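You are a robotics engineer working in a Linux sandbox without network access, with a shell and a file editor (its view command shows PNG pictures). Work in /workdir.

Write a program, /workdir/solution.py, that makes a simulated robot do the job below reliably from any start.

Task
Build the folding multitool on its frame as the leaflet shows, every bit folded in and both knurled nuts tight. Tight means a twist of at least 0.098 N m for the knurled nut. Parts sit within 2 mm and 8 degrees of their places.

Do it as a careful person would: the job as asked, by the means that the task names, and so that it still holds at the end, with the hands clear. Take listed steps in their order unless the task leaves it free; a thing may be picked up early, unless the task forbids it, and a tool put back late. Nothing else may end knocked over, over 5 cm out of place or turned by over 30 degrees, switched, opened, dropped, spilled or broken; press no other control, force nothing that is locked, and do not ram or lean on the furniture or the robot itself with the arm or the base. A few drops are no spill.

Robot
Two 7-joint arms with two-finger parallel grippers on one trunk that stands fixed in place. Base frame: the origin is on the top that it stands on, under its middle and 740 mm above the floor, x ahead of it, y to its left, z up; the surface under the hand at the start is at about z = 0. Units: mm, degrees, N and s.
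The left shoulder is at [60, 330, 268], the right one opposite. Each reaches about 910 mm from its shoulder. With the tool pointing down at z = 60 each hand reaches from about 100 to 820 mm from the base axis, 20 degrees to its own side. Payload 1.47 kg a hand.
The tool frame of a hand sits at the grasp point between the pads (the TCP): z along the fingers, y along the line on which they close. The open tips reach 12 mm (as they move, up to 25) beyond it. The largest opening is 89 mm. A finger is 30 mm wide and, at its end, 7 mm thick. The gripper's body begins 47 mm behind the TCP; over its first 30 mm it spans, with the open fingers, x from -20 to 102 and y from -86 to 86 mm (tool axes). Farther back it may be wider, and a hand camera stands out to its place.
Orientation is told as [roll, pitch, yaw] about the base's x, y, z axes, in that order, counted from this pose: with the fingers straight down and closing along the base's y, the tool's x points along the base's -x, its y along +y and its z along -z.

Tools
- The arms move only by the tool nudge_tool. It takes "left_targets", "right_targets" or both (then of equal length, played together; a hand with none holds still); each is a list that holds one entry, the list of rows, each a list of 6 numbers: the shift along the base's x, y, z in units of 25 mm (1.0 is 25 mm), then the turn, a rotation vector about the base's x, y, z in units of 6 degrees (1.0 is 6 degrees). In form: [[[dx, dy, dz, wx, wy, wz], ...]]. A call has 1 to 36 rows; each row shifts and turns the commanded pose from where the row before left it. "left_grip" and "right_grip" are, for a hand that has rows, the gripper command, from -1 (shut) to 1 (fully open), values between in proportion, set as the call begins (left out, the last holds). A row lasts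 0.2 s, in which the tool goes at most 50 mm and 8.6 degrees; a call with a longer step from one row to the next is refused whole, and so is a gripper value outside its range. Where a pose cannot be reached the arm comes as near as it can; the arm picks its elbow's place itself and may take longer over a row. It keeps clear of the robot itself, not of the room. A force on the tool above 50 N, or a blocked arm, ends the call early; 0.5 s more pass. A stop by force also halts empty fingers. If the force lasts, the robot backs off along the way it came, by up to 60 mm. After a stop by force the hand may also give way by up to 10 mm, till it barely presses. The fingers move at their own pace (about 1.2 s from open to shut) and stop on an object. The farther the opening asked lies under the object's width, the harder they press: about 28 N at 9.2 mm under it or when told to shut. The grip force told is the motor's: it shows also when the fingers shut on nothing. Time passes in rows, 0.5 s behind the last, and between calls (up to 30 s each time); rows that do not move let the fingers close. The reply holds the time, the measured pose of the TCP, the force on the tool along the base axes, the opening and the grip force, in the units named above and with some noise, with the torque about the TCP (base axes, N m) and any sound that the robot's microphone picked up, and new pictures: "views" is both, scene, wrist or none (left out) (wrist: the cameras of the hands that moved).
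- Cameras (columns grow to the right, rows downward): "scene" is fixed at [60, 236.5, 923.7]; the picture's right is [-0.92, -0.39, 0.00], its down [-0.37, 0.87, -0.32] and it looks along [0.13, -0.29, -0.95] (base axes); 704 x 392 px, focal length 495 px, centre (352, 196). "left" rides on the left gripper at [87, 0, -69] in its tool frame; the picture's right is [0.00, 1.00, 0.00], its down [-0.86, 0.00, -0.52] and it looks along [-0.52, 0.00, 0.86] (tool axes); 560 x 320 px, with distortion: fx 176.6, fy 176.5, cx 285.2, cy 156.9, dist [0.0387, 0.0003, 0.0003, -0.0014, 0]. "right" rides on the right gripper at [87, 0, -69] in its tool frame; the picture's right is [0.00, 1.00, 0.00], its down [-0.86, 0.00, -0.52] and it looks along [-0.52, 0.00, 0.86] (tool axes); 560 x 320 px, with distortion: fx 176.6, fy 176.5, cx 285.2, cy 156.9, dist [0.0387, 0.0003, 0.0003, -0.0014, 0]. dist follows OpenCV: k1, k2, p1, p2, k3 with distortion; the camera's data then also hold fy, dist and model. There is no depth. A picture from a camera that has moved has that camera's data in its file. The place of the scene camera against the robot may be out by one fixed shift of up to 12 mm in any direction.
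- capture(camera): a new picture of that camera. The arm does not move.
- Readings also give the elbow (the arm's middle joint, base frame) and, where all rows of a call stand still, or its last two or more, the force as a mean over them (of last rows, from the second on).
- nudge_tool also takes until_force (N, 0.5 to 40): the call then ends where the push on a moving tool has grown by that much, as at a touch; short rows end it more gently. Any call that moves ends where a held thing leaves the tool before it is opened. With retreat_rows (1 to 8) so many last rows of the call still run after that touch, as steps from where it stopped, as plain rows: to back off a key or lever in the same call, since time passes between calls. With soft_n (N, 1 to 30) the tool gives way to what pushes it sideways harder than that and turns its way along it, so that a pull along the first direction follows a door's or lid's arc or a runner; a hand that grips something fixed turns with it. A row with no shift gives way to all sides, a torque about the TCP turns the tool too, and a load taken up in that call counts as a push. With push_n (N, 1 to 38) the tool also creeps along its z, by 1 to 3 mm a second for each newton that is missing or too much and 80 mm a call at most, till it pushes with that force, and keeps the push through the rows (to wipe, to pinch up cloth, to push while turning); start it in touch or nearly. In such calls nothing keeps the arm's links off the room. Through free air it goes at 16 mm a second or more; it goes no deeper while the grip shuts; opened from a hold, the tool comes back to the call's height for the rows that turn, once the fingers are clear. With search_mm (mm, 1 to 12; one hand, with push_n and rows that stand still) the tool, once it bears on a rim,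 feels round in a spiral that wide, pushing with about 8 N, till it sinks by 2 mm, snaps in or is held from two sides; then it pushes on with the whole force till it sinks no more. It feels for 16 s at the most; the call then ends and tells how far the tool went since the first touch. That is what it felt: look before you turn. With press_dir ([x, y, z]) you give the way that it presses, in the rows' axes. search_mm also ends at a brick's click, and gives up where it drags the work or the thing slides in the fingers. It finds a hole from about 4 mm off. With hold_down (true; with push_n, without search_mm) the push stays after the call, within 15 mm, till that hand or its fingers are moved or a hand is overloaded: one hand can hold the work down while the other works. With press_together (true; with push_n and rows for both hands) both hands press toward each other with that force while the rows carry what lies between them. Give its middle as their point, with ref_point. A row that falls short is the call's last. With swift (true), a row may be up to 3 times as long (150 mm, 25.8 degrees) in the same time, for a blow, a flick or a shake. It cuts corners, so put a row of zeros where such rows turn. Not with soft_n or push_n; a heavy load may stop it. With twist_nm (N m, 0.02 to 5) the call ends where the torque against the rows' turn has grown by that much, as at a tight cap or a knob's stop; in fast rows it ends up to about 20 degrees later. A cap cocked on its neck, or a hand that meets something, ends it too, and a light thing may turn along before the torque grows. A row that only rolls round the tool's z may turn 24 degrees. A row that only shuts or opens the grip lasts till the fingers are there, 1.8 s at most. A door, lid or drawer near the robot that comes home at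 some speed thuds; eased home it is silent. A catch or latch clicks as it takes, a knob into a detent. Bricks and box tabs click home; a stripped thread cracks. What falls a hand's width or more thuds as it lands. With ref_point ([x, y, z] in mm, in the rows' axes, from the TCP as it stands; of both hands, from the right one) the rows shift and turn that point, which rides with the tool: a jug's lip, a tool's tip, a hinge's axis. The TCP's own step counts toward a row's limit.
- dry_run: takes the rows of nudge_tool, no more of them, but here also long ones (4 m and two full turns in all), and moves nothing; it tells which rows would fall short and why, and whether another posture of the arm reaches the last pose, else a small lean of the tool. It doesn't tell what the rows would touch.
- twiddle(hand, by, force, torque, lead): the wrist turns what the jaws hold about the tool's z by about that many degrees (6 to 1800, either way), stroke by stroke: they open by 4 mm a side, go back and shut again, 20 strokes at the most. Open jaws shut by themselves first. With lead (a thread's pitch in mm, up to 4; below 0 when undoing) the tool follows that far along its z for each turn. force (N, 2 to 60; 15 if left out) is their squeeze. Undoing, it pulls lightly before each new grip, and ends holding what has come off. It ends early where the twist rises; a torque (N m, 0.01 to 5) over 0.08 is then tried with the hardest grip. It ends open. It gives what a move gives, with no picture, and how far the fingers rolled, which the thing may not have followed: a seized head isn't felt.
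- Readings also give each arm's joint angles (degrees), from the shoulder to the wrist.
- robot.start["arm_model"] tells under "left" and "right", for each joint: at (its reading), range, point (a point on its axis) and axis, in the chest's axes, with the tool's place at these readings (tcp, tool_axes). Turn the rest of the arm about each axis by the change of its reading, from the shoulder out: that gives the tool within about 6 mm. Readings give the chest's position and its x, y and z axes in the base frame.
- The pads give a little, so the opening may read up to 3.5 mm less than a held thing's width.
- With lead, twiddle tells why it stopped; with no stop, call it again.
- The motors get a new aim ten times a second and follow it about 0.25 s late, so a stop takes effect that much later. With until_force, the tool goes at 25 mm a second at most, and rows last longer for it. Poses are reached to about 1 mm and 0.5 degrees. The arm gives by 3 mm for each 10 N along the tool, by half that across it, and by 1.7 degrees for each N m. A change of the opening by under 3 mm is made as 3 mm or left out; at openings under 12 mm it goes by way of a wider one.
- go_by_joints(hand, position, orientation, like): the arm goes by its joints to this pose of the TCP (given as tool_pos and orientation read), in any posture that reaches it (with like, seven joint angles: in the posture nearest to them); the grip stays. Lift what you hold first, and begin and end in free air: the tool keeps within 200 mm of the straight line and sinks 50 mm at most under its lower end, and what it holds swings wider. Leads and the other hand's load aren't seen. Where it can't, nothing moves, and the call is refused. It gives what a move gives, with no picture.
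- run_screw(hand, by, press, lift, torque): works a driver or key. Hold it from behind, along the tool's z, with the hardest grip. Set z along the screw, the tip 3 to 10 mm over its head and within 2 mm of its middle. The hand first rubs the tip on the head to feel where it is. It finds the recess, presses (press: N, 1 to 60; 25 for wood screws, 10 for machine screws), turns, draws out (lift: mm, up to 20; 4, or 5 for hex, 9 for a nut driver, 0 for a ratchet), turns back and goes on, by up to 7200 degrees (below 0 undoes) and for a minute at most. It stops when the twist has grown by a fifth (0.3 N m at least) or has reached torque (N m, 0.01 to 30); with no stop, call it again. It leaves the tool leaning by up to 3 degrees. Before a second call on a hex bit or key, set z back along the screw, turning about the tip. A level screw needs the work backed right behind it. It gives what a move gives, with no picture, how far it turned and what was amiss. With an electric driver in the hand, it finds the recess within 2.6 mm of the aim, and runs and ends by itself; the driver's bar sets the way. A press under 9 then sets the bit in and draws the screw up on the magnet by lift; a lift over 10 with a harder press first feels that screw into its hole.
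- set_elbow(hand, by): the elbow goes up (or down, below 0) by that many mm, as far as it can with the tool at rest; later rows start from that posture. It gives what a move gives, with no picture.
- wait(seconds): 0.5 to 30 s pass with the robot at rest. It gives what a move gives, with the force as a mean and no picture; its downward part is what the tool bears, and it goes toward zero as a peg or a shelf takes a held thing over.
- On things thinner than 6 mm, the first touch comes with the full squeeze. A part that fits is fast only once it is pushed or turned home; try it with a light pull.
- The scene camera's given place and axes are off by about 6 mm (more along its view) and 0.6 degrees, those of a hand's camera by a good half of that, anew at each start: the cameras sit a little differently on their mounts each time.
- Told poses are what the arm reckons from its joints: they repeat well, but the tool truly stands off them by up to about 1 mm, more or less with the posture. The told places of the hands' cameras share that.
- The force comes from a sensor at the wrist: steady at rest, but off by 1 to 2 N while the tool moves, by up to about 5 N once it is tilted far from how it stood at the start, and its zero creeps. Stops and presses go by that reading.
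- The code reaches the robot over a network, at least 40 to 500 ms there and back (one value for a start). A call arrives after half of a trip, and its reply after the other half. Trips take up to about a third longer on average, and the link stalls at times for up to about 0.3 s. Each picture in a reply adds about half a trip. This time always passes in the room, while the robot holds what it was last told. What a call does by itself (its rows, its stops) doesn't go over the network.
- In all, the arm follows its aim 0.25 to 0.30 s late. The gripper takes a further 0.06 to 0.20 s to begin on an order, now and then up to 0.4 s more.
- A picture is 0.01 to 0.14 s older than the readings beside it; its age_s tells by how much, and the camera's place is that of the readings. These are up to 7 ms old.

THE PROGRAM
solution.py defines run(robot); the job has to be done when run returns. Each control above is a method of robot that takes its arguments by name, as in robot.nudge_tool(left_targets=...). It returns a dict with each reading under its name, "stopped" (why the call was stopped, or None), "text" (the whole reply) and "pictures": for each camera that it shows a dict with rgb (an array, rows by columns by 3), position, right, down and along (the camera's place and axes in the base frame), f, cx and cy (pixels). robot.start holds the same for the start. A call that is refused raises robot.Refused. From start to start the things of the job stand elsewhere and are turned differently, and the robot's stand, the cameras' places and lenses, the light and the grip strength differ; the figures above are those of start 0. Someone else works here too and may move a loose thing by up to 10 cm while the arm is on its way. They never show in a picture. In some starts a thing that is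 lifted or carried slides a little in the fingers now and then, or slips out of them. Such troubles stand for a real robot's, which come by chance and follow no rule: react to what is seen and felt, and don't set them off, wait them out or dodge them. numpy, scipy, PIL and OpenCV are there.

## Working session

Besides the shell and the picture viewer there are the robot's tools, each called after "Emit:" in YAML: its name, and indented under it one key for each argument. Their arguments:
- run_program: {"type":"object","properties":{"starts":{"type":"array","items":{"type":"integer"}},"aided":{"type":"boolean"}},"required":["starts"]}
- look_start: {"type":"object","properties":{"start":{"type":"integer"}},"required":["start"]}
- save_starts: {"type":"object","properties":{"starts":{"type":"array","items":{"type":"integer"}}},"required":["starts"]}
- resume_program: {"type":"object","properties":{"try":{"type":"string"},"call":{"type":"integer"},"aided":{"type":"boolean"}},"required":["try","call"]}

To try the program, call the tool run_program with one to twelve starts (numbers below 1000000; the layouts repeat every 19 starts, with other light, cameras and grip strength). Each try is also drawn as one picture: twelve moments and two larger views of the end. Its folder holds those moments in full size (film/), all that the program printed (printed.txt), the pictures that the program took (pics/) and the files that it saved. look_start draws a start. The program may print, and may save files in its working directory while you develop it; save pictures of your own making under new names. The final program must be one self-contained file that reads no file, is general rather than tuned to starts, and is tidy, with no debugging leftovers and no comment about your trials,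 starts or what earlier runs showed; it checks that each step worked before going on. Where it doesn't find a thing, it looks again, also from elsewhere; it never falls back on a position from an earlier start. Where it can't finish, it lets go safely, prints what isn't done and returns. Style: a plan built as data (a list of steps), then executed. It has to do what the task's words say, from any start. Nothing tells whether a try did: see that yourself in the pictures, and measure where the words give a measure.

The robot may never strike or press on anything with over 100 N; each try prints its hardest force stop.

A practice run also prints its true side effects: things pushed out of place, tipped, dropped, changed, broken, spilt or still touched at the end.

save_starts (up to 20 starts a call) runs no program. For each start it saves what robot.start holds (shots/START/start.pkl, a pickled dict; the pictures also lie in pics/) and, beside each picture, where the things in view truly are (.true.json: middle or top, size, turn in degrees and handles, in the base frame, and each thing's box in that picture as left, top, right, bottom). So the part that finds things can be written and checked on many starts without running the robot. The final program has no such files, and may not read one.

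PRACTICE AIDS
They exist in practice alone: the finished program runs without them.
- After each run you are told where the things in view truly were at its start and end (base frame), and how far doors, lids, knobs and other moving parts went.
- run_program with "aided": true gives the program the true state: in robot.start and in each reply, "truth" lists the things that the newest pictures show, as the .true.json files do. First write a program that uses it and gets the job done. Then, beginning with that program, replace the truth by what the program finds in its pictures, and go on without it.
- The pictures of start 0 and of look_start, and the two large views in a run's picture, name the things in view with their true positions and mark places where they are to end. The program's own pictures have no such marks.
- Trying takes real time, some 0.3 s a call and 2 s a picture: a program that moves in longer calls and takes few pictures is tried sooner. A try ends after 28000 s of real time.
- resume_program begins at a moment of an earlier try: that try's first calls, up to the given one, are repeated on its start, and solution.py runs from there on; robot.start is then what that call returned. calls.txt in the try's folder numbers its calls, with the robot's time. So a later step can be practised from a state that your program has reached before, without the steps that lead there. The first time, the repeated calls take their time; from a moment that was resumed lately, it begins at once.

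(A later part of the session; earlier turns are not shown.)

```bash
cd /workdir; cat src/50_bench.py; sed -n 1,175p src/30_shape.py
```

```text
# ---------------------------------------------------------------- what stands where

class Kind:
    """A kind of part: its shapes (the right way up first), where the fingers may take it and how wide it is there
    (the proper place first), and the pegs (place, radius) that it rests on at first."""

    def __init__(self, name, shapes, holds, pegs, count=1):
        self.name, self.shapes, self.holds, self.pegs, self.count = name, shapes, holds, pegs, count
        self.shape = shapes[0]


KINDS = {kind.name: kind for kind in [
    *(Kind(f'{colour} bit', [shape], [(0, 14), (23, 7), (42, 4), (53, 4)], [(0, 4.5), (48, 9)]) for colour, shape in BITS.items()),
    Kind('spacer', [SPACER, SPACER_ON_ITS_SIDE], [(0, 12)], [(0, 4.5)], 5),
    Kind('plate', [PLATE], [(0, 16), (25, 16), (-25, 16), (40, 16), (-40, 16)], [(-37, 4.5), (37, 4.5)]),
    Kind('nut', [NUT, NUT_UPSIDE_DOWN, NUT_ON_ITS_SIDE], [(0, 16)], [], 2)]}


class Thing:
    """A part with its frame: in the room if it lies loose, in the hand if it is held."""

    def __init__(self, kind, frame, score=1.0, shape=None):
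        self.kind, self.frame, self.score, self.shape = kind, frame, score, shape or kind.shape

    def body(self):
        """Points round its top and its foot."""
        points = self.shape.points
        return self.frame.outer(np.concatenate([points, points * [1, 1, 0] - self.shape.thick * UP]))


def clearance(points, gap, width):
    """How far the nearest of the points (in a hand's frame) stays from the hand as its fingers shut from gap to width."""
    x, y, z = points[:, 0], abs(points[:, 1]), points[:, 2]
    outside = gap / 2 + np.interp(z, [0, 8, 14, 38, 68], [7.5, 7.5, 12, 12, 52])
    fingers = np.max([abs(x) - 15, y - outside, width / 2 - y, -5 * z], 0)
    body = np.max([x - np.interp(z, [68, 100], [20, 60]), -22 - x, y - 90, 62 - z], 0)
    camera = np.max([x, -110 - x, y - 30, 72 - z], 0)
    return float(np.min([fingers, body, camera], initial=99))


class Bench:
    """The holder, the board under it, the leaflet behind the board, the loose parts and the empty pegs."""

    def __init__(self):
        self.holder = None
        self.stack_top = HOLDER_TOP
        self.loose, self.dismissed = [], []
        self.pegs = np.zeros((0, 3))
        self.missing = {kind: kind.count for kind in KINDS.values()}

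    def post(self, side):
        return self.holder.outer([side * POST_OFFSET, 0, POST_TOP - HOLDER_TOP])

    def ground(self, points):
        """The height of the table, the board or the holder at these places."""
        local = self.holder.inner(points)
        over_board = np.all([(low < local[..., i]) & (local[..., i] < high) for i, (low, high) in enumerate(BOARD_SIDES)], 0)
        return np.where((abs(local[..., :2]) < (60, 20)).all(-1), HOLDER_TOP, BOARD_TOP * over_board)

    def room(self, points):
        """How far points are from the leaflet, which leans back behind the board, and from the side walls."""
        leaflet = self.holder.inner(points)[..., 1] - BOARD_SIDES[1][0] + 18 + 0.5 * points[..., 2]
        return np.minimum(leaflet, 630 - abs(points[..., 1]))

    def admits(self, pose, gap):
        hull = pose.outer(hand_hull(gap))
        return apart(hull[:, None], COLUMNS).min() > 48 and (self.holder is None or self.room(hull).min() > 0)

    def unhidden(self, view, kind):
        """A test of the places where a loose part could show: not behind the robot or the work, not on the leaflet."""
        eye = view.camera.origin

        def allowed(points):
            rays = points - eye
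            free = (self.room(eye - rays * eye[2] / rays[..., 2:]) > -4) & (points[..., 0] > -30)
            for foot, radius in zip(COLUMNS, (62, 72, 72)):
                share = ((foot - eye)[:2] * rays[..., :2]).sum(-1) / np.maximum(apart(rays, 0) ** 2, 1)
                free &= apart(eye + share.clip(0, 1)[..., None] * rays, foot) > radius
            for z in np.arange(HOLDER_TOP, POST_TOP + 6, 8):
                local = abs(self.holder.inner(eye + rays * (z - eye[2]) / rays[..., 2:]))
                if kind.name in ('plate', 'nut'):
                    free &= (local[..., 0] > 48) | (local[..., 1] > 11)
                elif kind.count > 1:
                    free &= apart(local, [POST_OFFSET, 0, 0]) > 10
            return free

        return allowed

    def spot(self, kind, view, centre, reach):
        return kind.shape.spot(view, centre, reach, self.unhidden(view, kind))

    def take_stock(self, views, kinds):
        """Note anew where the views suggest parts of these kinds."""
        for kind in kinds:
            found = []
            for view in views:
                below = lifted(view.camera.origin, 15 if kind.name == 'nut' else 20)
                for score, frame in self.spot(kind, view, below, 1.5 * view.camera.origin[2]):
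                    slant = apart(frame.origin, below) / view.camera.origin[2]
                    doubts = sum(other.kind is kind and apart(other.frame.origin, frame.origin) < 18 for other in self.dismissed)
                    found.append(Thing(kind, frame, score * (1 - 0.15 * slant) / 2 ** doubts))
            kept = []
            for thing in sorted(found, key=lambda thing: -thing.score):
                if all(apart(thing.frame.origin, other.frame.origin) > 26 for other in kept):
                    kept.append(thing)
            self.loose = [thing for thing in self.loose if thing.kind is not kind] + kept[:self.missing[kind] + 1]

    def dismiss(self, thing):
        """Forget a thing that came to nothing, and think less of what shows at its place from now on."""
        self.loose.remove(thing)
        self.dismissed.append(thing)

    def likely(self, kind):
        """The loose things that are taken for parts of this kind."""
        things = sorted((thing for thing in self.loose if thing.kind is kind), key=lambda thing: -thing.score)
        return things[:self.missing[kind]]

    def locate(self, shape, rough, views):
        """A thing's frame, from a rough one, a view from above and one from the side.

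        Most likely it lies level on something known; else it lies level at another height, or leans.
        """
        above, turning = views[0], [5] * bool(shape.period)
        long = shape.period and shape.up[2] > 0
        turns = [angle + flip for angle in (-8, -4, 0, 4, 8) for flip in range(0, shape.period, 180)]
        turns = turns if long else range(0, max(shape.period, 1), 15)
        if not long:
            rough = Frame.level(lifted(rough.origin, max(rough.origin[2], self.ground(rough.origin) + shape.thick)), 0)
        frame = shape.search([rough.turned(angle) for angle in turns], disc(6, 0.8), [above])
        frame = shape.fit(frame, [above], [0, 1, *turning])
        ray = above.camera.origin - frame.origin
        ray /= ray[2]
        supports = np.unique([*self.ground(frame.origin + disc(8, 8)), PEG_TOP])
        resting = shape.search([frame], np.outer(supports + shape.thick - frame.origin[2], ray), views)
        rises = np.outer(np.arange(supports[0] + shape.thick, 66) - frame.origin[2], ray)
        choices = [(shape.fit(resting, views, [0, 1, *turning]), 0.0),
                   (shape.fit(shape.search([frame], rises, views), views, [0, 1, 2, *turning]), 0.08 if long else 0.15)]
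        if long:
            choices.append((shape.search([frame.moved([0, 0, 0, 0, pitch, 0]) for pitch in range(-42, 43, 6)], rises, views), 0.1))
        best = max(choices, key=lambda choice: shape.merit(choice[0], views)[0] - choice[1])[0]
        return shape.fit(best, [above], [0, 1]) if best.tilt < 1 else best

    def measure(self, thing, views):
        """Find a thing anew in close views. Tells whether it is there."""
        place, roughs = thing.frame.origin, []
        spots = [frame for view in views for _, frame in self.spot(thing.kind, view, place, 30)[:2]]
        for frame in spots + [Frame.level(place, thing.frame.yaw)]:
            if all(apart(frame.origin, other.origin) > 4 for other in roughs):
                roughs.append(frame)
        frames = {shape: max((self.locate(shape, rough, views) for rough in roughs),
                             key=lambda frame: shape.merit(frame, views)[0] - apart(frame.origin, place) / 150)
                  for shape in thing.kind.shapes}
        merits = {shape: shape.merit(frame, views)[0] for shape, frame in frames.items()}
        shape = nut_shape(frames, views) if NUT in frames else max(merits, key=merits.get)
        frame, merit = frames[shape], merits[shape]
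        if shape is thing.shape and shape.up[2] == 0 and abs(wrap(frame.yaw - thing.frame.yaw)) > 90:
            frame = frame.turned(180)  # a roller's ends look much alike, and it does not swap them by itself
        if merit > 0.4:
            thing.score, thing.frame, thing.shape = 1 + merit, frame, shape
        return merit > 0.4

    def remove(self, thing):
        """A thing has been picked up; the pegs that it may have rested on stay."""
        self.loose.remove(thing)
        foot = thing.frame.outer([0, 0, -thing.shape.thick])
        if thing.frame.tilt < 5 and abs(foot[2] - PEG_TOP) < 1:
            for x, radius in thing.kind.pegs:
                rim = thing.frame.outer(arc(x, radius, 0, z=1 - thing.shape.thick)[0])
                self.pegs = np.concatenate([self.pegs, self.holder.inner(rim)])

    def obstacles(self, but=None):
        """Points on top of everything that stands on the table."""
        posts = [arc(side * POST_OFFSET, 3 if self.missing[KINDS['plate']] else 8, 0, z=z - HOLDER_TOP)[0]
                 for side in (-1, 1) for z in (POST_TOP, POST_TOP + 4)]
        stack = lattice(np.arange(-44, 45, 4), (-7, 0, 7)).reshape(-1, 3) + (self.stack_top - HOLDER_TOP) * UP
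        (left, right), (far, near) = BOARD_SIDES
        corners = [(left, far), (right, far), (right, near), (left, near)]
        rim = [wall(a, b, 0, BOARD_TOP - HOLDER_TOP, 4)[0] for a, b in zip(corners, np.roll(corners, 1, 0))]
        things = [thing.body() for kind in KINDS.values() for thing in self.likely(kind) if thing is not but]
        fixed = np.concatenate([HOLDER.points + BEVEL * UP, stack, self.pegs, *posts, *rim])
        return np.concatenate([self.holder.outer(fixed), *things])

    def free_places(self):
        """Places on the board near the holder, the roomiest first."""
        obstacles = self.obstacles()
        places = self.holder.outer(lattice(np.arange(-90, 91, 15), (-105, -90, -75, 60, 70)).reshape(-1, 3))
        body = lattice((-45, -20, 0, 20, 45), (0,)).reshape(-1, 3) @ self.holder.axes.T

        def merit(place):
            room = apart(obstacles[:, None], place + body).min()
            return min(room, 40) - apart(place, self.holder.outer([0, -90, 0])) / 50

        return [lifted(place, BOARD_TOP) for place in sorted(places, key=merit, reverse=True)]


# ---------------------------------------------------------------- what the things look like

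def arc(x, radius, height, start=0.0, end=360.0, z=0.0):
    """A round wall, as points on its top edge, outward normals and heights. A hole has a negative radius."""
    count = max(4, int(abs(radius) * np.radians(end - start) / 0.8))
    rays = np.array([heading(start + (end - start) * (i + 0.5) / count) for i in range(count)])
    return [x, 0, z] + abs(radius) * rays, np.sign(radius) * rays, np.full(count, float(height))


def wall(a, b, height, z=0.0, spacing=1.0):
    """A straight wall whose outside is on the right on the way from a to b."""
    a, b = lifted(a, z), lifted(b, z)
    count = max(2, int(apart(a, b) / spacing))
    points = a + np.outer((np.arange(count) + 0.5) / count, b - a)
    return points, np.tile(np.cross(b - a, UP) / apart(a, b), (count, 1)), np.full(count, float(height))


def flanks(start, end, half, height, z=0.0, spacing=1.0):
    return wall((start, -half), (end, -half), height, z, spacing), wall((end, half), (start, half), height, z, spacing)


class Shape:
    """A thing's look, in its own frame: the origin is on its top face and x runs along it.

    The strokes (from x, to x, half width) cover the patch that has its tint; the walls make its outline.
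    The period is the turn after which it looks the same, 0 if it is round. The waist, where it is gripped,
    lies that far under the top, and up is the way that has to point up when it is fitted.
    """

    def __init__(self, tint, strokes, walls, thick, period, waist=None, up=UP):
        self.tint, self.strokes, self.thick, self.period = tint, strokes, thick, period
        self.waist, self.up = waist or thick / 2, np.array(up, float)
        self.points, self.normals, self.heights = (np.concatenate(column) for column in zip(*walls))
        self.extent = max(max(-a, b) + half for a, b, half in strokes) + 8
        self.cell = max(1.5, self.extent / 25)
        self.cells = int(self.extent / self.cell)
        points = disc(self.extent, 1.5 * self.cell)
        inside, *sides = self.stencil(points)
        self.inside, self.around = points[inside], points[np.any(sides, 0)]

    def stencil(self, points):
        """Which points lie on the tinted patch, and which just beyond each of its ends and sides."""
        x, y = points[..., 0], points[..., 1]
        beyond = np.min([np.hypot(x - x.clip(a, b), y) - half for a, b, half in self.strokes], 0)
        band = (beyond > 3) & (beyond < 8)
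        past = x - x.clip(self.strokes[0][0], self.strokes[-1][1])
        return beyond < 0, *(band & side for side in (past > abs(y), -past > abs(y), y >= abs(past), -y >= abs(past)))

    def contour(self, frame, view):
        """Points and tangents of the outline in a view: of a wall that faces the camera, its foot."""
        facing = ((frame.inner(view.camera.origin) - self.points) * self.normals).sum(1) > 0
        points = self.points - np.outer(facing * self.heights, UP)
        return frame.outer(points), np.cross(UP, self.normals) @ frame.axes.T

    def merit(self, frame, views, shifts=np.zeros((1, 3))):
        """How well outline and tint suit the views, from 0 to 1, for each shift. Glare may hide the tint in a view."""
        outlines, tints = [], []
        for view in views:
            points, tangents = self.contour(frame, view)
            pixels, normals = view.edges(points + shifts[:, None], tangents)
            outlines.append(view.mean(view.agreement(pixels, normals), pixels))
            patches = (view.project(frame.outer(patch) + shifts[:, None]) for patch in (self.inside, self.around))
            inside, around = (view.mean(sample(view.tinted(self.tint), pixels), pixels) for pixels in patches)
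            tints.append(inside - around)
        return (2 * np.mean(outlines, 0) + np.max(tints, 0)) / 3

    def search(self, frames, shifts, views):
        """The best of all frames, each with each shift."""
        merits = np.array([self.merit(frame, views, shifts) for frame in frames])
        frame, shift = np.unravel_index(merits.argmax(), merits.shape)
        return Frame(frames[frame].origin + shifts[shift], frames[frame].axes)

    def fit(self, frame, views, free=(0, 1, 5)):
        """The frame, changed in the free ones of its three shifts and three turns, that suits the edges best."""
        free = list(free)
        local = [(view, frame.inner(points), tangents @ frame.axes)
                 for view in views for points, tangents in [self.contour(frame, view)]]

        def placed(values):
            by = np.zeros(6)
            by[free] = values
            return frame.moved(by)

        def contours(values):
            trial = placed(values)
            return [(view, trial.outer(points), tangents @ trial.axes.T) for view, points, tangents in local]

        return placed(adjust(contours, np.zeros(len(free)), np.array([3, 3, 3, 10, 10, 10.0])[free]))

    @cached_property
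    def templates(self):
        """The stencil on a grid, for every tenth degree of yaw: the yaws and weights (yaw, region, cell)."""
        near = self.cell * np.arange(-self.cells, self.cells + 1)
        yaws = np.arange(0, max(self.period, 1), 10)
        masks = np.float32([self.stencil(lattice(near, near).reshape(-1, 3) @ turn(UP * yaw)) for yaw in yaws])
        return yaws, masks / masks.sum(2, keepdims=True)

    def spot(self, view, centre, reach, allowed=None):
        """The places round the centre, at its height, where the tint has this shape: (score, frame), best first."""
        span = np.arange(-reach - self.extent, reach + self.extent, self.cell)
        grid = centre + lattice(span, span)
        pixels = view.project(grid)
        valid = view.shows(pixels)
        if allowed:
            valid[valid] = allowed(grid[valid])
        plan = sample(view.tinted(self.tint), pixels) * valid
        size = self.strokes[0][2] / self.cell
        blobs = cv2.GaussianBlur(plan, (0, 0), 0.7 * size) - cv2.GaussianBlur(plan, (0, 0), 1.8 * size)
        blobs *= apart(grid, centre) < reach
        at = np.nonzero(blobs > max(0.03, np.sort(blobs, None)[-4000:][0]))
        yaws, weights = self.templates
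        window = (2 * self.cells + 1,) * 2
        inside, around = (sliding_window_view(np.pad(image, self.cells), window)[at].reshape(-1, weights.shape[2])
                          for image in (plan, plan + np.float32(0.3) * ~valid))
        scores = inside @ weights[:, 0].T - np.max([around @ weights[:, side].T for side in range(1, 5)], 0)
        places, best, spots = grid[at], scores.max(1), []
        while len(spots) < 8 and best.max(initial=0) > 0.15:
            i = best.argmax()
            spots.append((float(best[i]), Frame.level(places[i], yaws[scores[i].argmax()])))
            best[apart(places, places[i]) < 11] = 0
        return spots


class Roller(Shape):
    """A round thing that lies on its side. The profile lists (x, radius) along its axis."""

    def __init__(self, tint, profile):
        self.profile = np.array(profile, float)
        (start, radius), end = profile[0], profile[-1][0]
        walls = [*flanks(start, end, radius, radius, -radius), *flanks(start, end, 0.1, 0)]
        super().__init__(tint, [((start + end) / 2,) * 2 + (0.8 * radius,)], walls, 2 * radius, 360, up=(1, 0, 0))

    def contour(self, frame, view):
        eye = frame.inner(view.camera.origin) + self.waist * UP
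        toward, axis = eye * [0, 1, 1] / np.linalg.norm(eye[1:]), np.array([1.0, 0.0, 0.0])
        across = np.cross(axis, toward)
        points, tangents = [], []
        for (x, radius), outward in ((self.profile[0], -1), (self.profile[-1], 1)):
            facing = outward * (eye[0] - x) > 0
            for angle in np.radians(np.arange(-84, 270 if facing else 90, 12)):
                points.append(x * axis + radius * (np.cos(angle) * toward + np.sin(angle) * across))
                tangents.append(np.cos(angle) * across - np.sin(angle) * toward)
        for a, b, side in ((a, b, side) for a, b in zip(self.profile, self.profile[1:]) for side in (-1, 1)):
            for x, radius in np.linspace(a, b, int(2 * (b[0] - a[0])))[1:-1]:
                points.append(x * axis + side * radius * across)
                tangents.append((b[0] - a[0]) * axis + side * (b[1] - a[1]) * across)
        return frame.outer(np.array(points) - self.waist * UP), np.array(tangents) @ frame.axes.T


def adjust(contours, start, spread, reaches=(2.0, 1.5, 1.0, 1.0)):
    """Fit parameters so that contours(parameters), a list of (view, points, tangents), lie on the pictures' edges."""
    values = np.array(start, float)
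    for reach in reaches:
        marks = []
        for view, points, tangents in contours(values):
            pixels, normals = view.edges(points, tangents)
            marks.append((normals, *view.snap(pixels, normals, reach)))

        def misses(trial):
            parts = [((view.project(points) - found) * normals).sum(1).clip(-9, 9) * trust
                     for (view, points, _), (normals, found, trust) in zip(contours(trial), marks)]
            return np.concatenate(parts + [0.3 * (trial - start) / spread])

        values = least_squares(misses, values, loss='soft_l1', f_scale=0.2 * reach, max_nfev=8).x
    return values


def bit_shape(tint):
    walls = [arc(0, 6.9, 5, 35, 325), arc(0, -2.7, 0), *flanks(8, 21, 3.3, 5), wall((22, -3), (22, 3), 0),
             *flanks(25, 59, 1.7, 0, -2.5, 2)]
    return Shape(tint, [(0, 0, 7), (0, 19, 3.3)], walls, 5.0, 360)
```

```bash
cd /workdir; sed -n 175,250p src/30_shape.py; grep -n "TROUBLE\|GRASP\|MEAS orange\|LETGO" runs/045_start101/log.txt | cut -c1-230 | head -60
```

```text
BOARD_TOP, PEG_TOP, HOLDER_TOP, POST_TOP = 9.0, 21.0, 29.0, 65.0
POST_OFFSET = 37.0
BEVEL = 1.4  # the holder's outline shows this far under its top
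BOARD_SIDES = (-280.0, 280.0), (-160.0, 110.0)  # in the holder's frame: x to the left, y toward the robot

HOLDER = Shape(wooden, [(-42, 42, 20)],
               [*flanks(-58.4, 58.4, 19.85, 0, -BEVEL, 2), wall((59.9, -18.3), (59.9, 18.3), 0, -BEVEL),
                wall((-59.9, 18.3), (-59.9, -18.3), 0, -BEVEL)], 20.0, 180)
POST = Shape(steely, [(0, 0, 2)], [arc(0, 1.6, 0), arc(0, 2.5, 0, z=-0.9)], 36.0, 0)
BITS = {'blue': bit_shape(coloured(221, 25, 0.35)), 'green': bit_shape(coloured(135, 28, 0.38)),
        'red': bit_shape(coloured(0, 12, 0.4)), 'purple': bit_shape(coloured(277, 25, 0.28)),
        'orange': bit_shape(coloured(21, 9, 0.58))}
SPACER = Shape(coloured(42, 11, 0.5), [(0, 0, 6)], [arc(0, 6, 5), arc(0, -2.7, 0)], 5.0, 0)
PLATE = Shape(blackish, [(-37, 37, 8)],
              [*flanks(-37, 37, 7.6, 3, spacing=2), arc(37, 7.6, 3, -90, 90), arc(-37, 7.6, 3, 90, 270),
               arc(37, -2.7, 0), arc(-37, -2.7, 0)], 4.0, 180)
NUT = Shape(steely, [(0, 0, 7)], [arc(0, 5.2, 0), arc(0, 7.9, 6.8, z=-3.7)], 10.5, 0, 7.1)
NUT_UPSIDE_DOWN = Shape(steely, [(0, 0, 7)], [arc(0, 7.9, 0), arc(0, -2.4, 0)], 10.5, 0, 3.4, -UP)
NUT_ON_ITS_SIDE = Roller(steely, [(-4.6, 7.9), (4.6, 7.9), (5.9, 5.2)])
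SPACER_ON_ITS_SIDE = Roller(SPACER.tint, [(-2.5, 6), (2.5, 6)])


def nut_shape(frames, views):
    """How a nut lies, from the best frame for each shape. Only its cap is even, and on its side it is not round from above."""
    face, dips = frames[NUT_UPSIDE_DOWN], []
    for view in views:
        ring, core = (sample(view.contrast, view.project(face.outer(points))) for points in (arc(0, 4.4, 0)[0], disc(2, 0.5)))
        dips.append(np.median(ring) - core.min())
    shape, least = (NUT, 0.62) if max(dips) < 0.17 else (NUT_UPSIDE_DOWN, 0.68)
    return shape if shape.merit(frames[shape], views[:1])[0] > least else NUT_ON_ITS_SIDE


def protrusion(view, holder, edge, z):
    """How far something at the height z stands out beyond one long edge of the plate, where only wood should show."""
    strip = holder.outer(lattice(np.arange(-28, 28.1, 0.5), edge * np.arange(5, 14.6, 0.25)) + (z - HOLDER_TOP) * UP)
    colours = np.log(sample(cv2.GaussianBlur(view.rgb, (0, 0), 0.5), view.project(strip)) + 6)
    chroma = colours - colours.mean(2, keepdims=True)
    wood = median_filter(chroma[:, -8:].mean(1), (81, 1), mode='mirror')[:, None]
    bare = ramp(np.linalg.norm(chroma - wood, axis=2) / np.linalg.norm(wood, axis=2), 0.75, 0.4)
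    widths = median_filter(0.25 * bare.sum(1), 9, mode='mirror')
    return max(abs(widths[6:] - widths[:-6]).max(), (np.percentile(widths, 60) - widths.min()) / 2)


def calibrate(views, holder):
    """The correction of a hand camera's told place, and the holder's frame, from several views of the holder."""
    marks = lattice((-60, -30, 0, 30, 60), (-20, 20)).reshape(-1, 3)
    shifts = np.concatenate([disc(24, 1.5) + UP * rise for rise in (-12, -6, 0, 6, 12)])
    seen = []
    for view in views:
        frame = HOLDER.fit(HOLDER.search([holder], shifts, [view]), [view], (0, 1, 2, 5))
        pixels = view.project(frame.outer(marks))
        seen.append((marks[view.shows(pixels)], pixels[view.shows(pixels)]))
    spread = np.array([3, 3, 3, 0.5, 0.5, 0.5, 20, 20, 20])

    def placed(values):
        for view in views:
            view.camera = view.told.moved(values[:6])
        return holder.moved([*values[6:8], 0, 0, 0, values[8]])

    def misses(values):
        frame = placed(values)
        parts = [(view.project(frame.outer(points)) - pixels).ravel() for view, (points, pixels) in zip(views, seen)]
        return np.concatenate(parts + [0.3 * values / spread])

    def contours(values):
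        frame = placed(values)
        return [(view, *HOLDER.contour(frame, view)) for view in views]

    values = least_squares(misses, np.zeros(9), loss='soft_l1').x
    values = least_squares(misses, values, loss='cauchy').x
    values = adjust(contours, values, 10 * spread, (1.5, 1.0, 1.0))
    return values[:6], placed(values)
5:GRASP left [300.91 242.61  14.5 ] 90 lean 0 gap 25 cost 1.7 True
12:MEAS orange bit 0 True 1.56 [328.09 233.17  14.  ] y-120.2 t0.0 [1, 2] TRUE [314.0, 210.0, 21.0] y-116.0 t79
13:GRASP left [325.07 227.98  10.2 ] 60 lean 0 gap 25 cost 6.0 True
19:TROUBLE the fingers do not get down beside the orange bit
26:GRASP left [325.07 227.98  10.2 ] 240 lean 0 gap 25 cost 11.0 True
34:MEAS orange bit 0 True 1.64 [323.64 233.13  14.  ] y-115.7 t0.0 [3, 4] TRUE [314.0, 211.0, 21.0] y-115.0 t90
35:GRASP left [321.04 227.72  10.2 ] 244 lean 0 gap 25 cost 7.5 True
41:TROUBLE the fingers do not get down beside the orange bit
50:GRASP right [321.04 227.72  10.2 ] 64 lean 0 gap 25 cost 11.8 True
59:MEAS orange bit 0 True 1.59 [323.02 232.45  26.  ] y-115.9 t0.0 [5, 6] TRUE [313.0, 211.0, 21.0] y-115.0 t90
60:GRASP right [323.02 232.45  20.5 ] 64 lean 0 gap 20 cost 5.0 True
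71:TROUBLE the orange bit slipped out of the fingers
98:GRASP left [321.68 231.08  14.5 ] 70 lean 0 gap 25 cost 5.8 True
105:MEAS orange bit 0 True 1.55 [324.02 232.94  14.  ] y-117.8 t0.0 [12, 13] TRUE [311.0, 210.0, 21.0] y-117.0 t90
107:GRASP right [321.22 227.63  10.2 ] -118 lean 0 gap 25 cost 16.7 True
115:MEAS orange bit 0 True 1.67 [322.03 231.97  14.  ] y-117.8 t0.0 [14, 15] TRUE [311.0, 210.0, 21.0] y-117.0 t90
116:GRASP right [322.03 231.97  10.2 ] -118 lean 0 gap 20 cost 11.7 True
122:TROUBLE the fingers do not get down beside the orange bit
131:GRASP left [316.91 222.24  10.2 ] 62 lean 0 gap 25 cost 12.0 True
138:MEAS orange bit 0 True 1.56 [324.01 233.45  14.  ] y-117.1 t0.0 [16, 17] TRUE [311.0, 210.0, 21.0] y-117.0 t90
140:GRASP right [319.   223.66  10.2 ] 63 lean 0 gap 25 cost 16.9 True
149:MEAS orange bit 0 True 1.59 [323.75 233.54  14.  ] y-118.0 t0.0 [18, 19] TRUE [311.0, 210.0, 21.0] y-117.0 t90
150:GRASP right [318.59 223.83  10.2 ] 62 lean 0 gap 25 cost 12.3 True
155:TROUBLE the fingers do not get down beside the orange bit
162:GRASP right [318.59 223.83  10.2 ] -118 lean 0 gap 25 cost 16.3 True
170:MEAS orange bit 0 True 1.68 [321.68 231.24  14.  ] y-117.8 t0.0 [20, 21] TRUE [311.0, 210.0, 21.0] y-117.0 t90
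174:GRASP left [316.54 221.52  10.2 ] 62 lean 0 gap 25 cost 12.0 True
181:MEAS orange bit 0 True 1.58 [324.05 234.37  14.  ] y-117.1 t0.0 [22, 23] TRUE [311.0, 210.0, 21.0] y-117.0 t90
182:GRASP left [321.32 229.03  10.2 ] 63 lean 0 gap 25 cost 20.1 True
187:TROUBLE the fingers do not get down beside the orange bit
194:GRASP left [321.32 229.03  10.2 ] 243 lean 0 gap 25 cost 28.2 True
202:MEAS orange bit 0 True 1.63 [322.32 232.1   14.  ] y-117.6 t0.0 [24, 25] TRUE [311.0, 210.0, 21.0] y-117.0 t90
203:GRASP left [325.1  237.42  10.2 ] 62 lean 0 gap 20 cost 12.1 True
211:MEAS orange bit 0 True 1.57 [323.16 232.91  14.  ] y-117.3 t0.0 [26, 27] TRUE [311.0, 210.0, 21.0] y-117.0 t90
213:GRASP right [318.12 223.14  10.2 ] -117 lean 0 gap 25 cost 17.2 True
222:MEAS orange bit 0 True 1.69 [321.66 231.79  14.  ] y-117.8 t0.0 [28, 29] TRUE [311.0, 210.0, 21.0] y-117.0 t90
225:GRASP left [324.46 237.1   10.2 ] 62 lean 0 gap 20 cost 12.4 True
232:TROUBLE the fingers do not get down beside the orange bit
239:GRASP left [316.53 222.06  10.2 ] 62 lean 0 gap 25 cost 11.5 True
246:MEAS orange bit 0 True 1.54 [322.62 233.43  14.  ] y-117.2 t0.0 [30, 31] TRUE [310.0, 210.0, 21.0] y-117.0 t90
247:GRASP left [325.36 238.76  10.2 ] 243 lean 0 gap 20 cost 16.2 True
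255:MEAS orange bit 0 True 1.61 [322.11 232.42  14.  ] y-117.9 t0.0 [32, 33] TRUE [310.0, 210.0, 21.0] y-117.0 t90
256:GRASP left [324.91 237.72  10.2 ] 242 lean 0 gap 20 cost 13.7 True
272:LETGO orange bit foot 16.0 F [0.7, -0.2, -1.0]
277:GRASP right [401.1  -32.38  10.2 ] -89 lean 0 gap 25 cost 6.9 True
284:MEAS orange bit 0 True 1.91 [403.96 -33.78  14.  ] y88.4 t0.0 [34, 35] TRUE [406.0, -7.0, 12.0] y88.0 t180
285:GRASP right [403.96 -33.78  10.2 ] -92 lean 0 gap 25 cost 3.0 True
300:LETGO orange bit foot 10.0 F [-0.4, -0.7, -0.5]
```

```bash
cd /workdir; sed -n 1,75p runs/045_start101/log.txt | cut -c1-200; cat dev/debug.py | head -120
```

```text
    r t901 [ 289.1 -317.1  169.8] -89.9 [-0.2  0.2] F [-0.2, -0.5, -0.2] M [0.07, -0.02, -0.01] g 88.8 0.1 E [-125, -401, 490] J [18, -52, -13, 162, -11, 70, -77] 
    l t901 [350.3 399.5 169.8] 135.0 [ 0.3 -0. ] F [0.4, 0.0, 0.2] M [0.01, 0.05, 0.01] g 88.4 0.0 E [-58, 338, 541] J [-1, -33, -11, 152, -7, 61, -52] 
== thread orange bit 1 4
    r t904 [ 350.9 -400.2  170.2] -135.0 [-0.1 -0.1] F [-0.3, -0.8, -0.4] M [0.13, -0.05, -0.01] g 88.8 0.0 E [-60, -350, 540] J [3, -34, -15, 152, -10, 61, -50] 
GRASP left [300.91 242.61  14.5 ] 90 lean 0 gap 25 cost 1.7 True
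    l t908 [300.5 302.8  76.6] 90.1 [-0.1  0.2] F [0.5, 0.0, 0.1] M [0.0, 0.07, 0.01] g 25.1 0.0 E [-66, 374, 534] J [15, -37, -11, 171, -9, 46, -77] 
    l t909 [300.8 303.2  75.7] 90.2 [-0.1  0.2] F [0.4, -0.1, -0.1] M [0.02, 0.05, 0.0] g 25.1 0.1 E [-65, 374, 535] J [15, -36, -11, 171, -9, 45, -77] 
  view 1
    l t912 [301.  242.4  75.7] 90.2 [-0.1  0.2] F [0.5, 0.1, 0.1] M [-0.01, 0.07, -0.01] g 25.1 0.1 E [-40, 377, 545] J [23, -32, -4, 169, -3, 43, -68] 
    l t914 [300.9 242.6  75.7] 90.2 [-0.2  0.2] F [0.5, 0.1, 0.1] M [-0.01, 0.08, 0.0] g 25.1 0.1 E [-40, 377, 544] J [23, -32, -4, 169, -3, 43, -68] 
  view 2
MEAS orange bit 0 True 1.56 [328.09 233.17  14.  ] y-120.2 t0.0 [1, 2] TRUE [314.0, 210.0, 21.0] y-116.0 t79
GRASP left [325.07 227.98  10.2 ] 60 lean 0 gap 25 cost 6.0 True
    l t919 [325.6 228.4  76. ] 59.8 [ 0.1 -0.1] F [0.5, -0.2, 0.0] M [0.04, 0.07, 0.0] g 25.1 0.1 E [-2, 376, 555] J [30, -25, -10, 164, -7, 41, -94] 
    l t920 [325.4 228.3  76. ] 59.9 [ 0.1 -0.1] F [0.5, -0.1, 0.0] M [0.02, 0.07, 0.0] g 25.1 0.1 E [-2, 376, 555] J [30, -25, -10, 164, -7, 41, -94] 
    l t924 [325.1 228.4  21. ] 59.9 [ 0.1 -0.1] F [0.6, -0.2, 0.1] M [0.02, 0.08, 0.0] g 25.1 0.1 E [52, 347, 565] J [31, -13, -11, 166, -6, 26, -95] 
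    l t926 [325.4 227.9  16.5] 59.9 [ 0.1 -0.1] F [0.1, 0.1, 2.8] M [0.05, 0.12, -0.01] g 25.7 0.5 E [57, 343, 565] J [31, -12, -11, 166, -6, 25, -95] 
    l t928 [325.5 227.8  16.4] 59.9 [ 0.1 -0.1] F [0.5, -0.1, 0.1] M [0.03, 0.06, 0.01] g 25.1 0.0 E [58, 343, 565] J [31, -12, -11, 166, -6, 25, -95] stopped in row 4 (left hand): the force on the to
TROUBLE the fingers do not get down beside the orange bit
== recover the fingers do not get down beside the orange bit
    l t929 [325.2 228.2  17.5] 59.9 [ 0.1 -0.1] F [0.6, -0.1, 0.0] M [0.02, 0.09, 0.0] g 25.1 0.2 E [56, 344, 565] J [31, -12, -11, 166, -6, 26, -95] 
    l t930 [325.8 228.   17.6] 59.9 [ 0.  -0.1] F [2.1, -0.6, 0.0] M [-0.03, 0.03, 0.0] g 33.3 0.0 E [56, 344, 565] J [31, -12, -11, 166, -6, 25, -95] 
    l t932 [325.5 228.1  23.3] 59.9 [ 0.1 -0.1] F [0.3, -0.1, -0.1] M [0.02, 0.04, 0.0] g 33.3 0.0 E [49, 348, 565] J [31, -14, -11, 166, -6, 27, -95] 
    l t935 [325.1 228.3  76.1] 59.9 [ 0.  -0.1] F [0.3, 0.0, -0.1] M [0.01, 0.03, 0.0] g 33.3 0.2 E [-3, 377, 555] J [30, -25, -10, 164, -7, 41, -94] 
== thread orange bit 1 4
GRASP left [325.07 227.98  10.2 ] 240 lean 0 gap 25 cost 11.0 True
    l t940 [311.8 205.1  76.4] 145.8 [0.1 0.1] F [0.5, -0.2, -0.1] M [0.04, 0.06, -0.01] g 25.1 0.1 E [-19, 346, 554] J [18, -26, 10, 164, 6, 42, -12] 
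    l t944 [297.8 179.9  75.7] 239.6 [-0.3  0.1] F [0.4, -0.1, -0.1] M [0.02, 0.04, 0.0] g 25.1 0.0 E [-43, 311, 547] J [4, -29, 31, 164, 21, 43, 76] 
    l t945 [297.8 180.   75.7] 239.5 [-0.3  0.1] F [0.3, -0.1, -0.1] M [0.02, 0.03, -0.01] g 25.1 0.0 E [-43, 311, 547] J [4, -29, 31, 164, 21, 43, 76] 
  view 3
    l t948 [324.8 228.1  76.2] 239.5 [0.1 0. ] F [0.4, -0.2, 0.1] M [0.04, 0.05, -0.01] g 25.1 0.1 E [-29, 305, 551] J [-2, -27, 25, 163, 16, 43, 68] 
    l t949 [324.6 227.8  76.2] 239.5 [0.1 0. ] F [0.5, -0.2, 0.0] M [0.03, 0.07, -0.01] g 25.1 0.0 E [-30, 305, 551] J [-2, -27, 25, 163, 16, 43, 69] 
  view 4
MEAS orange bit 0 True 1.64 [323.64 233.13  14.  ] y-115.7 t0.0 [3, 4] TRUE [314.0, 211.0, 21.0] y-115.0 t90
GRASP left [321.04 227.72  10.2 ] 244 lean 0 gap 25 cost 7.5 True
    l t954 [321.1 227.2  76.4] 244.4 [0.1 0. ] F [0.6, -0.1, 0.0] M [0.03, 0.08, -0.01] g 25.1 0.0 E [-34, 303, 549] J [-2, -28, 26, 164, 18, 43, 73] 
    l t955 [321.1 227.1  76.3] 244.3 [0.1 0. ] F [0.6, -0.1, 0.0] M [0.02, 0.08, -0.02] g 25.1 0.1 E [-34, 303, 549] J [-2, -28, 26, 164, 18, 43, 73] 
    l t959 [320.4 227.5  20.7] 244.3 [0.1 0. ] F [0.7, -0.3, 0.3] M [0.04, 0.08, 0.0] g 25.1 0.1 E [30, 302, 563] J [-4, -15, 30, 167, 16, 28, 75] 
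    l t961 [321.9 227.   16.3] 244.3 [0.1 0. ] F [0.6, -2.3, 4.2] M [0.04, 0.12, 0.04] g 25.1 0.1 E [37, 302, 563] J [-5, -14, 30, 167, 15, 26, 75] 
    l t964 [321.6 228.   16.7] 244.3 [ 0.  -0.1] F [1.5, -1.5, 0.4] M [0.0, 0.02, 0.01] g 25.1 0.0 E [36, 302, 563] J [-5, -14, 30, 167, 16, 26, 75] stopped in row 6 (left hand): the force on the tool
TROUBLE the fingers do not get down beside the orange bit
== recover the fingers do not get down beside the orange bit
    l t965 [320.6 228.3  17.1] 244.3 [ 0.  -0.2] F [2.3, -0.9, -1.7] M [0.0, -0.04, -0.01] g 25.1 0.0 E [34, 302, 563] J [-4, -14, 30, 167, 16, 26, 75] 
    l t966 [321.  228.   18.7] 244.3 [-0.  -0.3] F [1.4, -1.4, 1.1] M [0.01, 0.04, 0.0] g 33.3 0.0 E [32, 302, 563] J [-4, -15, 30, 167, 16, 26, 74] 
    l t968 [320.3 228.1  24. ] 244.3 [ 0.  -0.1] F [-0.1, -0.5, 0.5] M [0.02, 0.09, 0.0] g 33.3 0.7 E [24, 302, 562] J [-4, -16, 29, 167, 17, 28, 74] 
    l t970 [320.2 228.1  76.5] 244.3 [ 0.  -0.2] F [0.5, 0.0, -0.2] M [0.0, 0.06, -0.01] g 33.3 0.1 E [-37, 304, 548] J [-2, -28, 26, 164, 18, 43, 73] 
== thread orange bit 1 4
    l t974 [335.2 314.7 123.4] 189.6 [0. 0.] F [0.3, -0.2, 0.0] M [0.03, 0.03, 0.0] g 33.3 0.0 E [-61, 328, 540] J [0, -34, 3, 161, 2, 53, 11] 
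    l t977 [349.7 400.8 170. ] 135.2 [ 0.1 -0.1] F [0.4, 0.0, 0.1] M [0.01, 0.05, 0.0] g 33.3 0.0 E [-62, 356, 538] J [5, -34, -17, 152, -11, 61, -49] 
GRASP right [321.04 227.72  10.2 ] 64 lean 0 gap 25 cost 11.8 True
    r t981 [ 350.2 -180.   138.8] -71.1 [-0.3  0.1] F [-0.4, -0.7, -0.2] M [0.11, -0.05, -0.01] g 24.8 0.1 E [5, -370, 558] J [33, -23, -5, 151, -3, 53, -79] 
    r t984 [349.7  40.  109.2] -7.5 [-0.  -0.1] F [-0.5, -0.7, 0.2] M [0.11, -0.07, -0.01] g 24.8 0.1 E [116, -263, 553] J [48, 7, 4, 125, -1, 48, -120] 
    r t988 [350.2 287.4  75.2] 64.4 [-0.2 -0.1] F [-0.4, -0.7, -0.4] M [0.11, -0.06, -0.01] g 24.8 0.2 E [195, -104, 407] J [56, 52, 16, 62, -14, 68, -173] 
    r t989 [350.5 287.1  75.6] 64.3 [-0.2 -0.1] F [-0.5, -0.7, -0.2] M [0.1, -0.07, -0.01] g 24.8 0.0 E [195, -105, 408] J [56, 52, 16, 62, -14, 68, -173] 
  view 5
    r t992 [321.8 227.3  75.5] 64.4 [0.1 0. ] F [-0.5, -0.6, -0.2] M [0.09, -0.07, -0.01] g 24.8 0.1 E [181, -152, 474] J [52, 36, 16, 89, -11, 56, -173] 
    r t993 [321.6 227.4  75.3] 64.4 [0.1 0. ] F [-0.6, -0.6, -0.2] M [0.09, -0.08, -0.01] g 24.8 0.1 E [181, -151, 473] J [52, 37, 16, 89, -11, 56, -173] 
  view 6
MEAS orange bit 0 True 1.59 [323.02 232.45  26.  ] y-115.9 t0.0 [5, 6] TRUE [313.0, 211.0, 21.0] y-115.0 t90
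GRASP right [323.02 232.45  20.5 ] 64 lean 0 gap 20 cost 5.0 True
    r t998 [323.7 232.5  75.5] 63.9 [0.1 0.2] F [-0.4, -0.8, -0.4] M [0.11, -0.05, -0.01] g 20.8 0.1 E [182, -148, 469] J [52, 38, 16, 87, -12, 57, -172] 
    r t999 [323.5 232.4  75.4] 63.9 [0.1 0.2] F [-0.3, -0.7, -0.4] M [0.11, -0.05, 0.0] g 20.8 0.0 E [182, -148, 469] J [52, 38, 16, 87, -12, 57, -172] 
    r t1002 [323.4 232.2  32.1] 63.9 [0.1 0.2] F [-0.5, -0.6, -0.1] M [0.09, -0.08, 0.0] g 20.8 0.1 E [190, -138, 454] J [52, 41, 16, 88, -13, 52, -171] 
    r t1004 [323.4 232.5  27.2] 63.9 [0.1 0.2] F [-0.6, -0.7, 0.0] M [0.11, -0.09, 0.0] g 20.8 0.0 E [191, -136, 452] J [52, 42, 16, 88, -13, 52, -171] 
    r t1006 [323.1 232.5  27.1] 64.4 [0.1 0.2] F [-0.6, -0.8, -0.3] M [0.13, -0.09, -0.01] g 20.8 0.0 E [191, -136, 452] J [52, 42, 16, 88, -13, 52, -172] 
    r t1009 [323.  232.3  19.9] 64.4 [-0.   0.2] F [-0.6, -0.7, 0.0] M [0.11, -0.09, 0.0] g 20.8 0.0 E [192, -135, 450] J [52, 43, 16, 88, -14, 51, -172] 
    r t1010 [323.1 232.4  20.1] 64.4 [0.1 0.2] F [-0.5, -0.8, 0.1] M [0.11, -0.09, 0.0] g 5.3 26.0 E [192, -135, 450] J [52, 43, 16, 88, -14, 51, -172] 
    r t1012 [322.8 232.   23.3] 64.4 [0.1 0.2] F [-0.5, -0.9, -0.3] M [0.14, -0.07, 0.0] g 5.3 25.9 E [192, -136, 451] J [52, 42, 16, 88, -14, 51, -172] 
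    r t1014 [322.7 232.2  29.5] 64.4 [0.1 0.2] F [-0.6, -0.9, -0.4] M [0.14, -0.08, 0.0] g 5.3 26.0 E [191, -138, 453] J [52, 42, 16, 88, -13, 52, -172] 
    r t1016 [323.  232.2  76.5] 64.4 [0.1 0.2] F [-0.4, -0.9, -0.3] M [0.14, -0.07, -0.01] g 0.0 21.5 E [185, -149, 469] J [51, 38, 18, 87, -12, 57, -172] stopped in row 3 (right hand): the held thing
TROUBLE the orange bit slipped out of the fingers
== recover the orange bit slipped out of the fingers
    r t1018 [322.8 232.3  82.3] 64.4 [0.1 0.2] F [-0.5, -0.6, -0.3] M [0.09, -0.07, -0.01] g 0.0 22.0 E [184, -150, 471] J [51, 37, 18, 86, -12, 58, -172] 
    r t1019 [322.9 232.3  82.2] 64.4 [0.1 0.2] F [-0.4, -0.5, -0.4] M [0.08, -0.05, 0.0] g 0.0 22.1 E [184, -150, 471] J [51, 37, 18, 86, -12, 58, -172] 
    r t1022 [306.3 147.1 126.7] -12.8 [0.2 0.4] F [-0.4, -0.8, -0.2] M [0.11, -0.06, -0.02] g 0.0 21.4 E [133, -214, 532] J [55, 17, 9, 108, -3, 55, -103] 


# ======================= practice-only tracing
import pickle, time, traceback
LOG = open('log.txt', 'w')
np.set_printoptions(precision=2, suppress=True, linewidth=200)
STATE = {'n': 0, 'reply': {}, 'truth': [], 'calls': 0}
def log(*a): print(*a, file=LOG, flush=True)
def hook(owner, name):
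    def deco(f):
        old = getattr(owner, name) if not isinstance(owner, dict) else owner[name]
        new = lambda *a, **k: f(old, *a, **k)
        new.__name__ = name
        owner.__setitem__(name, new) if isinstance(owner, dict) else setattr(owner, name, new)
    return deco
def fr(f): return '%s y%.1f t%.1f' % (f.origin, f.yaw, f.tilt)
def true_near(name, p):
    c = [t for t in STATE['truth'] if name.split()[0] in t['name']]
    if not c: return ''
    t = min(c, key=lambda t: apart(t['centre'], p)); return 'TRUE %s y%s t%s' % (t['centre'], t['yaw'], t['tilt'])
def held_truth(h):
    c = [t for t in STATE['truth'] if h.load.kind.name.split()[0] in t['name']]
    if not c: return ''
    mid = h.load.frame.outer([26.5 * ('bit' in h.load.kind.name), 0, -h.load.shape.thick / 2])
    t = min(c, key=lambda t: apart(t['centre'], h.pose.outer(mid))); return 'TRUEDIFF %s t%s' % ((h.pose.inner(t['centre']) - mid).round(1), t['tilt'])
@hook(Job, 'feel_height')
def _(old, j, *a):
    z = old(j, *a); log('FELT', z); return z
@hook(Hand, 'read')
def _(old, h, reply, aim=None):
    st = old(h, reply, aim); n = h.name; STATE['reply'] = reply
    snd = [x for x in reply.get('text', '').split('\n') if 'sound' in x or 'hear' in x or 'rolled' in x]
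    log('   ', n[0], 't%.0f' % reply['t'], h.pose.origin.round(1), '%.1f' % h.pose.spin, h.pose.lean[:2].round(1), 'F', reply[n + '_wrist_force'], 'M', reply[n + '_moment'], 'g', h.gap, reply[n + '_grip_force'], 'E', [round(x) for x in reply[n + '_elbow']], 'J', [round(x) for x in reply[n + '_joint angles']], (st or '')[:90], *snd)
    return st
@hook(Hand, 'hindrance')
def _(old, h, *poses):
    text = old(h, *poses)
    if text: log('  NOREACH', h.name, len(poses), poses[-1].origin.round(), round(poses[-1].spin), poses[-1].lean.round(), text[:260].replace('\n', ' '))
    return text
@hook(Hand, 'look')
def _(old, h):
    cap = h.robot.capture; got = {}
    class R:
        def capture(self, **k): got.update(cap(**k)); return got
    robot, h.robot = h.robot, R()
    try: v = old(h)
    finally: h.robot = robot
    STATE['n'] += 1; v.n = STATE['n']; STATE['truth'] = got.get('truth', [])
    b = STATE['job'].bench
    pickle.dump(dict(picture=got['pictures'][h.name], told=(v.told.origin, v.told.axes), mount=h.mount, colour=h.board_colour, pose=(h.pose.origin, h.pose.spin, h.pose.lean), gap=h.gap, truth=STATE['truth'], hand=h.name,
                     holder=b.holder and (b.holder.origin, b.holder.yaw), load=h.load and (h.load.kind.name, h.load.frame.origin, h.load.frame.axes)), open('v%03d.pkl' % v.n, 'wb'))
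    log('  view', v.n)
    return v
@hook(Job, '__init__')
def _(old, j, robot): STATE['job'] = j; old(j, robot)
@hook(Job, 'calibrate_camera')
def _(old, j, h): old(j, h); log('CAL', h.name, h.mount, fr(j.bench.holder))
@hook(Bench, 'take_stock')
def _(old, b, views, kinds):
    old(b, views, kinds); log('STOCK', [(t.kind.name[:4], round(float(t.score), 2), *map(int, t.frame.origin[:2])) for t in b.loose if t.kind in kinds])
@hook(Bench, 'measure')
def _(old, b, thing, views):
    ok = old(b, thing, views); log('MEAS', thing.kind.name, thing.kind.shapes.index(thing.shape), ok, '%.2f' % thing.score, fr(thing.frame), [v.n for v in views], true_near(thing.kind.name, thing.frame.origin)); return ok
@hook(Job, 'choose_grasp')
def _(old, j, *a):
    g = old(j, *a); log('GRASP', g.hand.name, g.pose.origin, '%.0f lean %.0f' % (g.pose.spin, g.pose.lean @ heading(g.pose.spin + 90)), 'gap', g.gap, 'cost %.1f' % g.cost, g.proper); return g
@hook(Job, 'sight_post')
def _(old, j, h, side, yaw):
    p, v = old(j, h, side, yaw); log('POST', side, p, 'off', (p - j.bench.post(side))[:2], 'merit %.2f' % POST.merit(Frame.level(p, 0), [v])[0], v.n); return p, v
@hook(Job, 'lower_onto_post')
def _(old, j, h, *a):
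    p = old(j, h, *a); log('ON', h.load.kind.name, 'miss', h.pose.origin - p[0].origin); return p
@hook(Job, 'let_go')
def _(old, j, h):
    h.load and log('LETGO', h.load.kind.name, 'foot %.1f' % h.pose.carrying(h.load.frame).outer(-h.load.shape.thick * UP)[2], 'F', STATE['reply'][h.name + '_wrist_force']); old(j, h)
@hook(Job, 'check_seat')
def _(old, j, h, v):
    e = h.pose.carrying(h.load.frame); f0 = h.load.frame
    try: s = old(j, h, v)
    except Trouble: log('SEAT slid', v.n, held_truth(h)); raise
    log('SEAT', h.load.kind.name, f0.origin, 'diff', h.pose.inner(s.origin) - f0.origin, 'yaw %.1f' % e.seeing(s).yaw, 'merit %.2f' % h.load.shape.merit(s, [v])[0], v.n, held_truth(h)); return s
@hook(Hand, 'nudge')
def _(old, h, way, gap=None, **o):
    st = old(h, way, gap, **o)
    if 'push_n' in o: log('SEARCH', st, [x for x in STATE['reply']['text'].split('\n') if not x.startswith(('left_', 'right_', 'chest', 't:'))][:3])
    return st
@hook(Hand, 'ease')
def _(old, h, u):
    t = STATE['reply']['t']; old(h, u); log('EASE', (h.force - u)[:2], 'dt %.0f' % (STATE['reply']['t'] - t), 'left_mean force' in STATE['reply'])
@hook(Job, 'sight_bit')
def _(old, j, h, shape, folded):
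    s = old(j, h, shape, folded); log('SKEW %.1f' % wrap(s.yaw - folded.yaw), 't%.0f' % s.tilt, STATE['n'], true_near([c for c in BITS if BITS[c] is shape][0], s.origin)); return s
def dump_state(job, index):
    b = job.bench
    S = dict(t=STATE['reply'].get('t'), index=index, active=job.active and job.active.name,
             hands=[(h.name, h.mount, h.board_colour, (h.camera.origin, h.camera.axes), (h.aim.origin, h.aim.spin, h.aim.lean), h.gap) for h in job.hands],
             holder=b.holder and (b.holder.origin, b.holder.axes), top=b.stack_top, pegs=b.pegs, missing={k.name: n for k, n in b.missing.items()},
             nuts={s: (h.name, p) for s, (h, p) in job.nuts.items()}, middle=job.middle and (job.middle[0].name, job.middle[1].origin, job.middle[1].spin),
             loose=[(t.kind.name, t.frame.origin, t.frame.axes, t.score, t.kind.shapes.index(t.shape)) for t in b.loose])
    pickle.dump(S, open('state%02d.pkl' % index, 'wb'))
@hook(globals(), 'carry_out')
def _(old, job, step):
    STATE['index'] = STATE.get('index', -1) + 1; dump_state(job, STATE['index']); return old(job, step)
@hook(globals(), 'attempt')
def _(old, job, action, *a):
    log('==', action.__name__, *a)
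    t = old(job, action, *a)
    if t is not None: log('TROUBLE', t)
    return t
@hook(globals(), 'run')
def _(old, robot):
    try: old(robot)
    except Exception: log(traceback.format_exc()); print(traceback.format_exc()[-700:])
@hook(Hand, 'unwind_shoulder')
def _(old, h):
    a = list(h.joints); old(h); log('UNWIND', h.name, np.round(a), np.round(h.joints))
def bits_truth(T): return ' '.join('%s%d' % (t['name'][0], round((t['yaw'] + 180) % 180 - 90)) for t in T if 'bit' in t['name'])
@hook(globals(), 'protrusion')
def _(old, *a):
    p = old(*a); log('PROT %.2f' % p, a[2], STATE['n'], bits_truth(STATE['truth'])); return p
```

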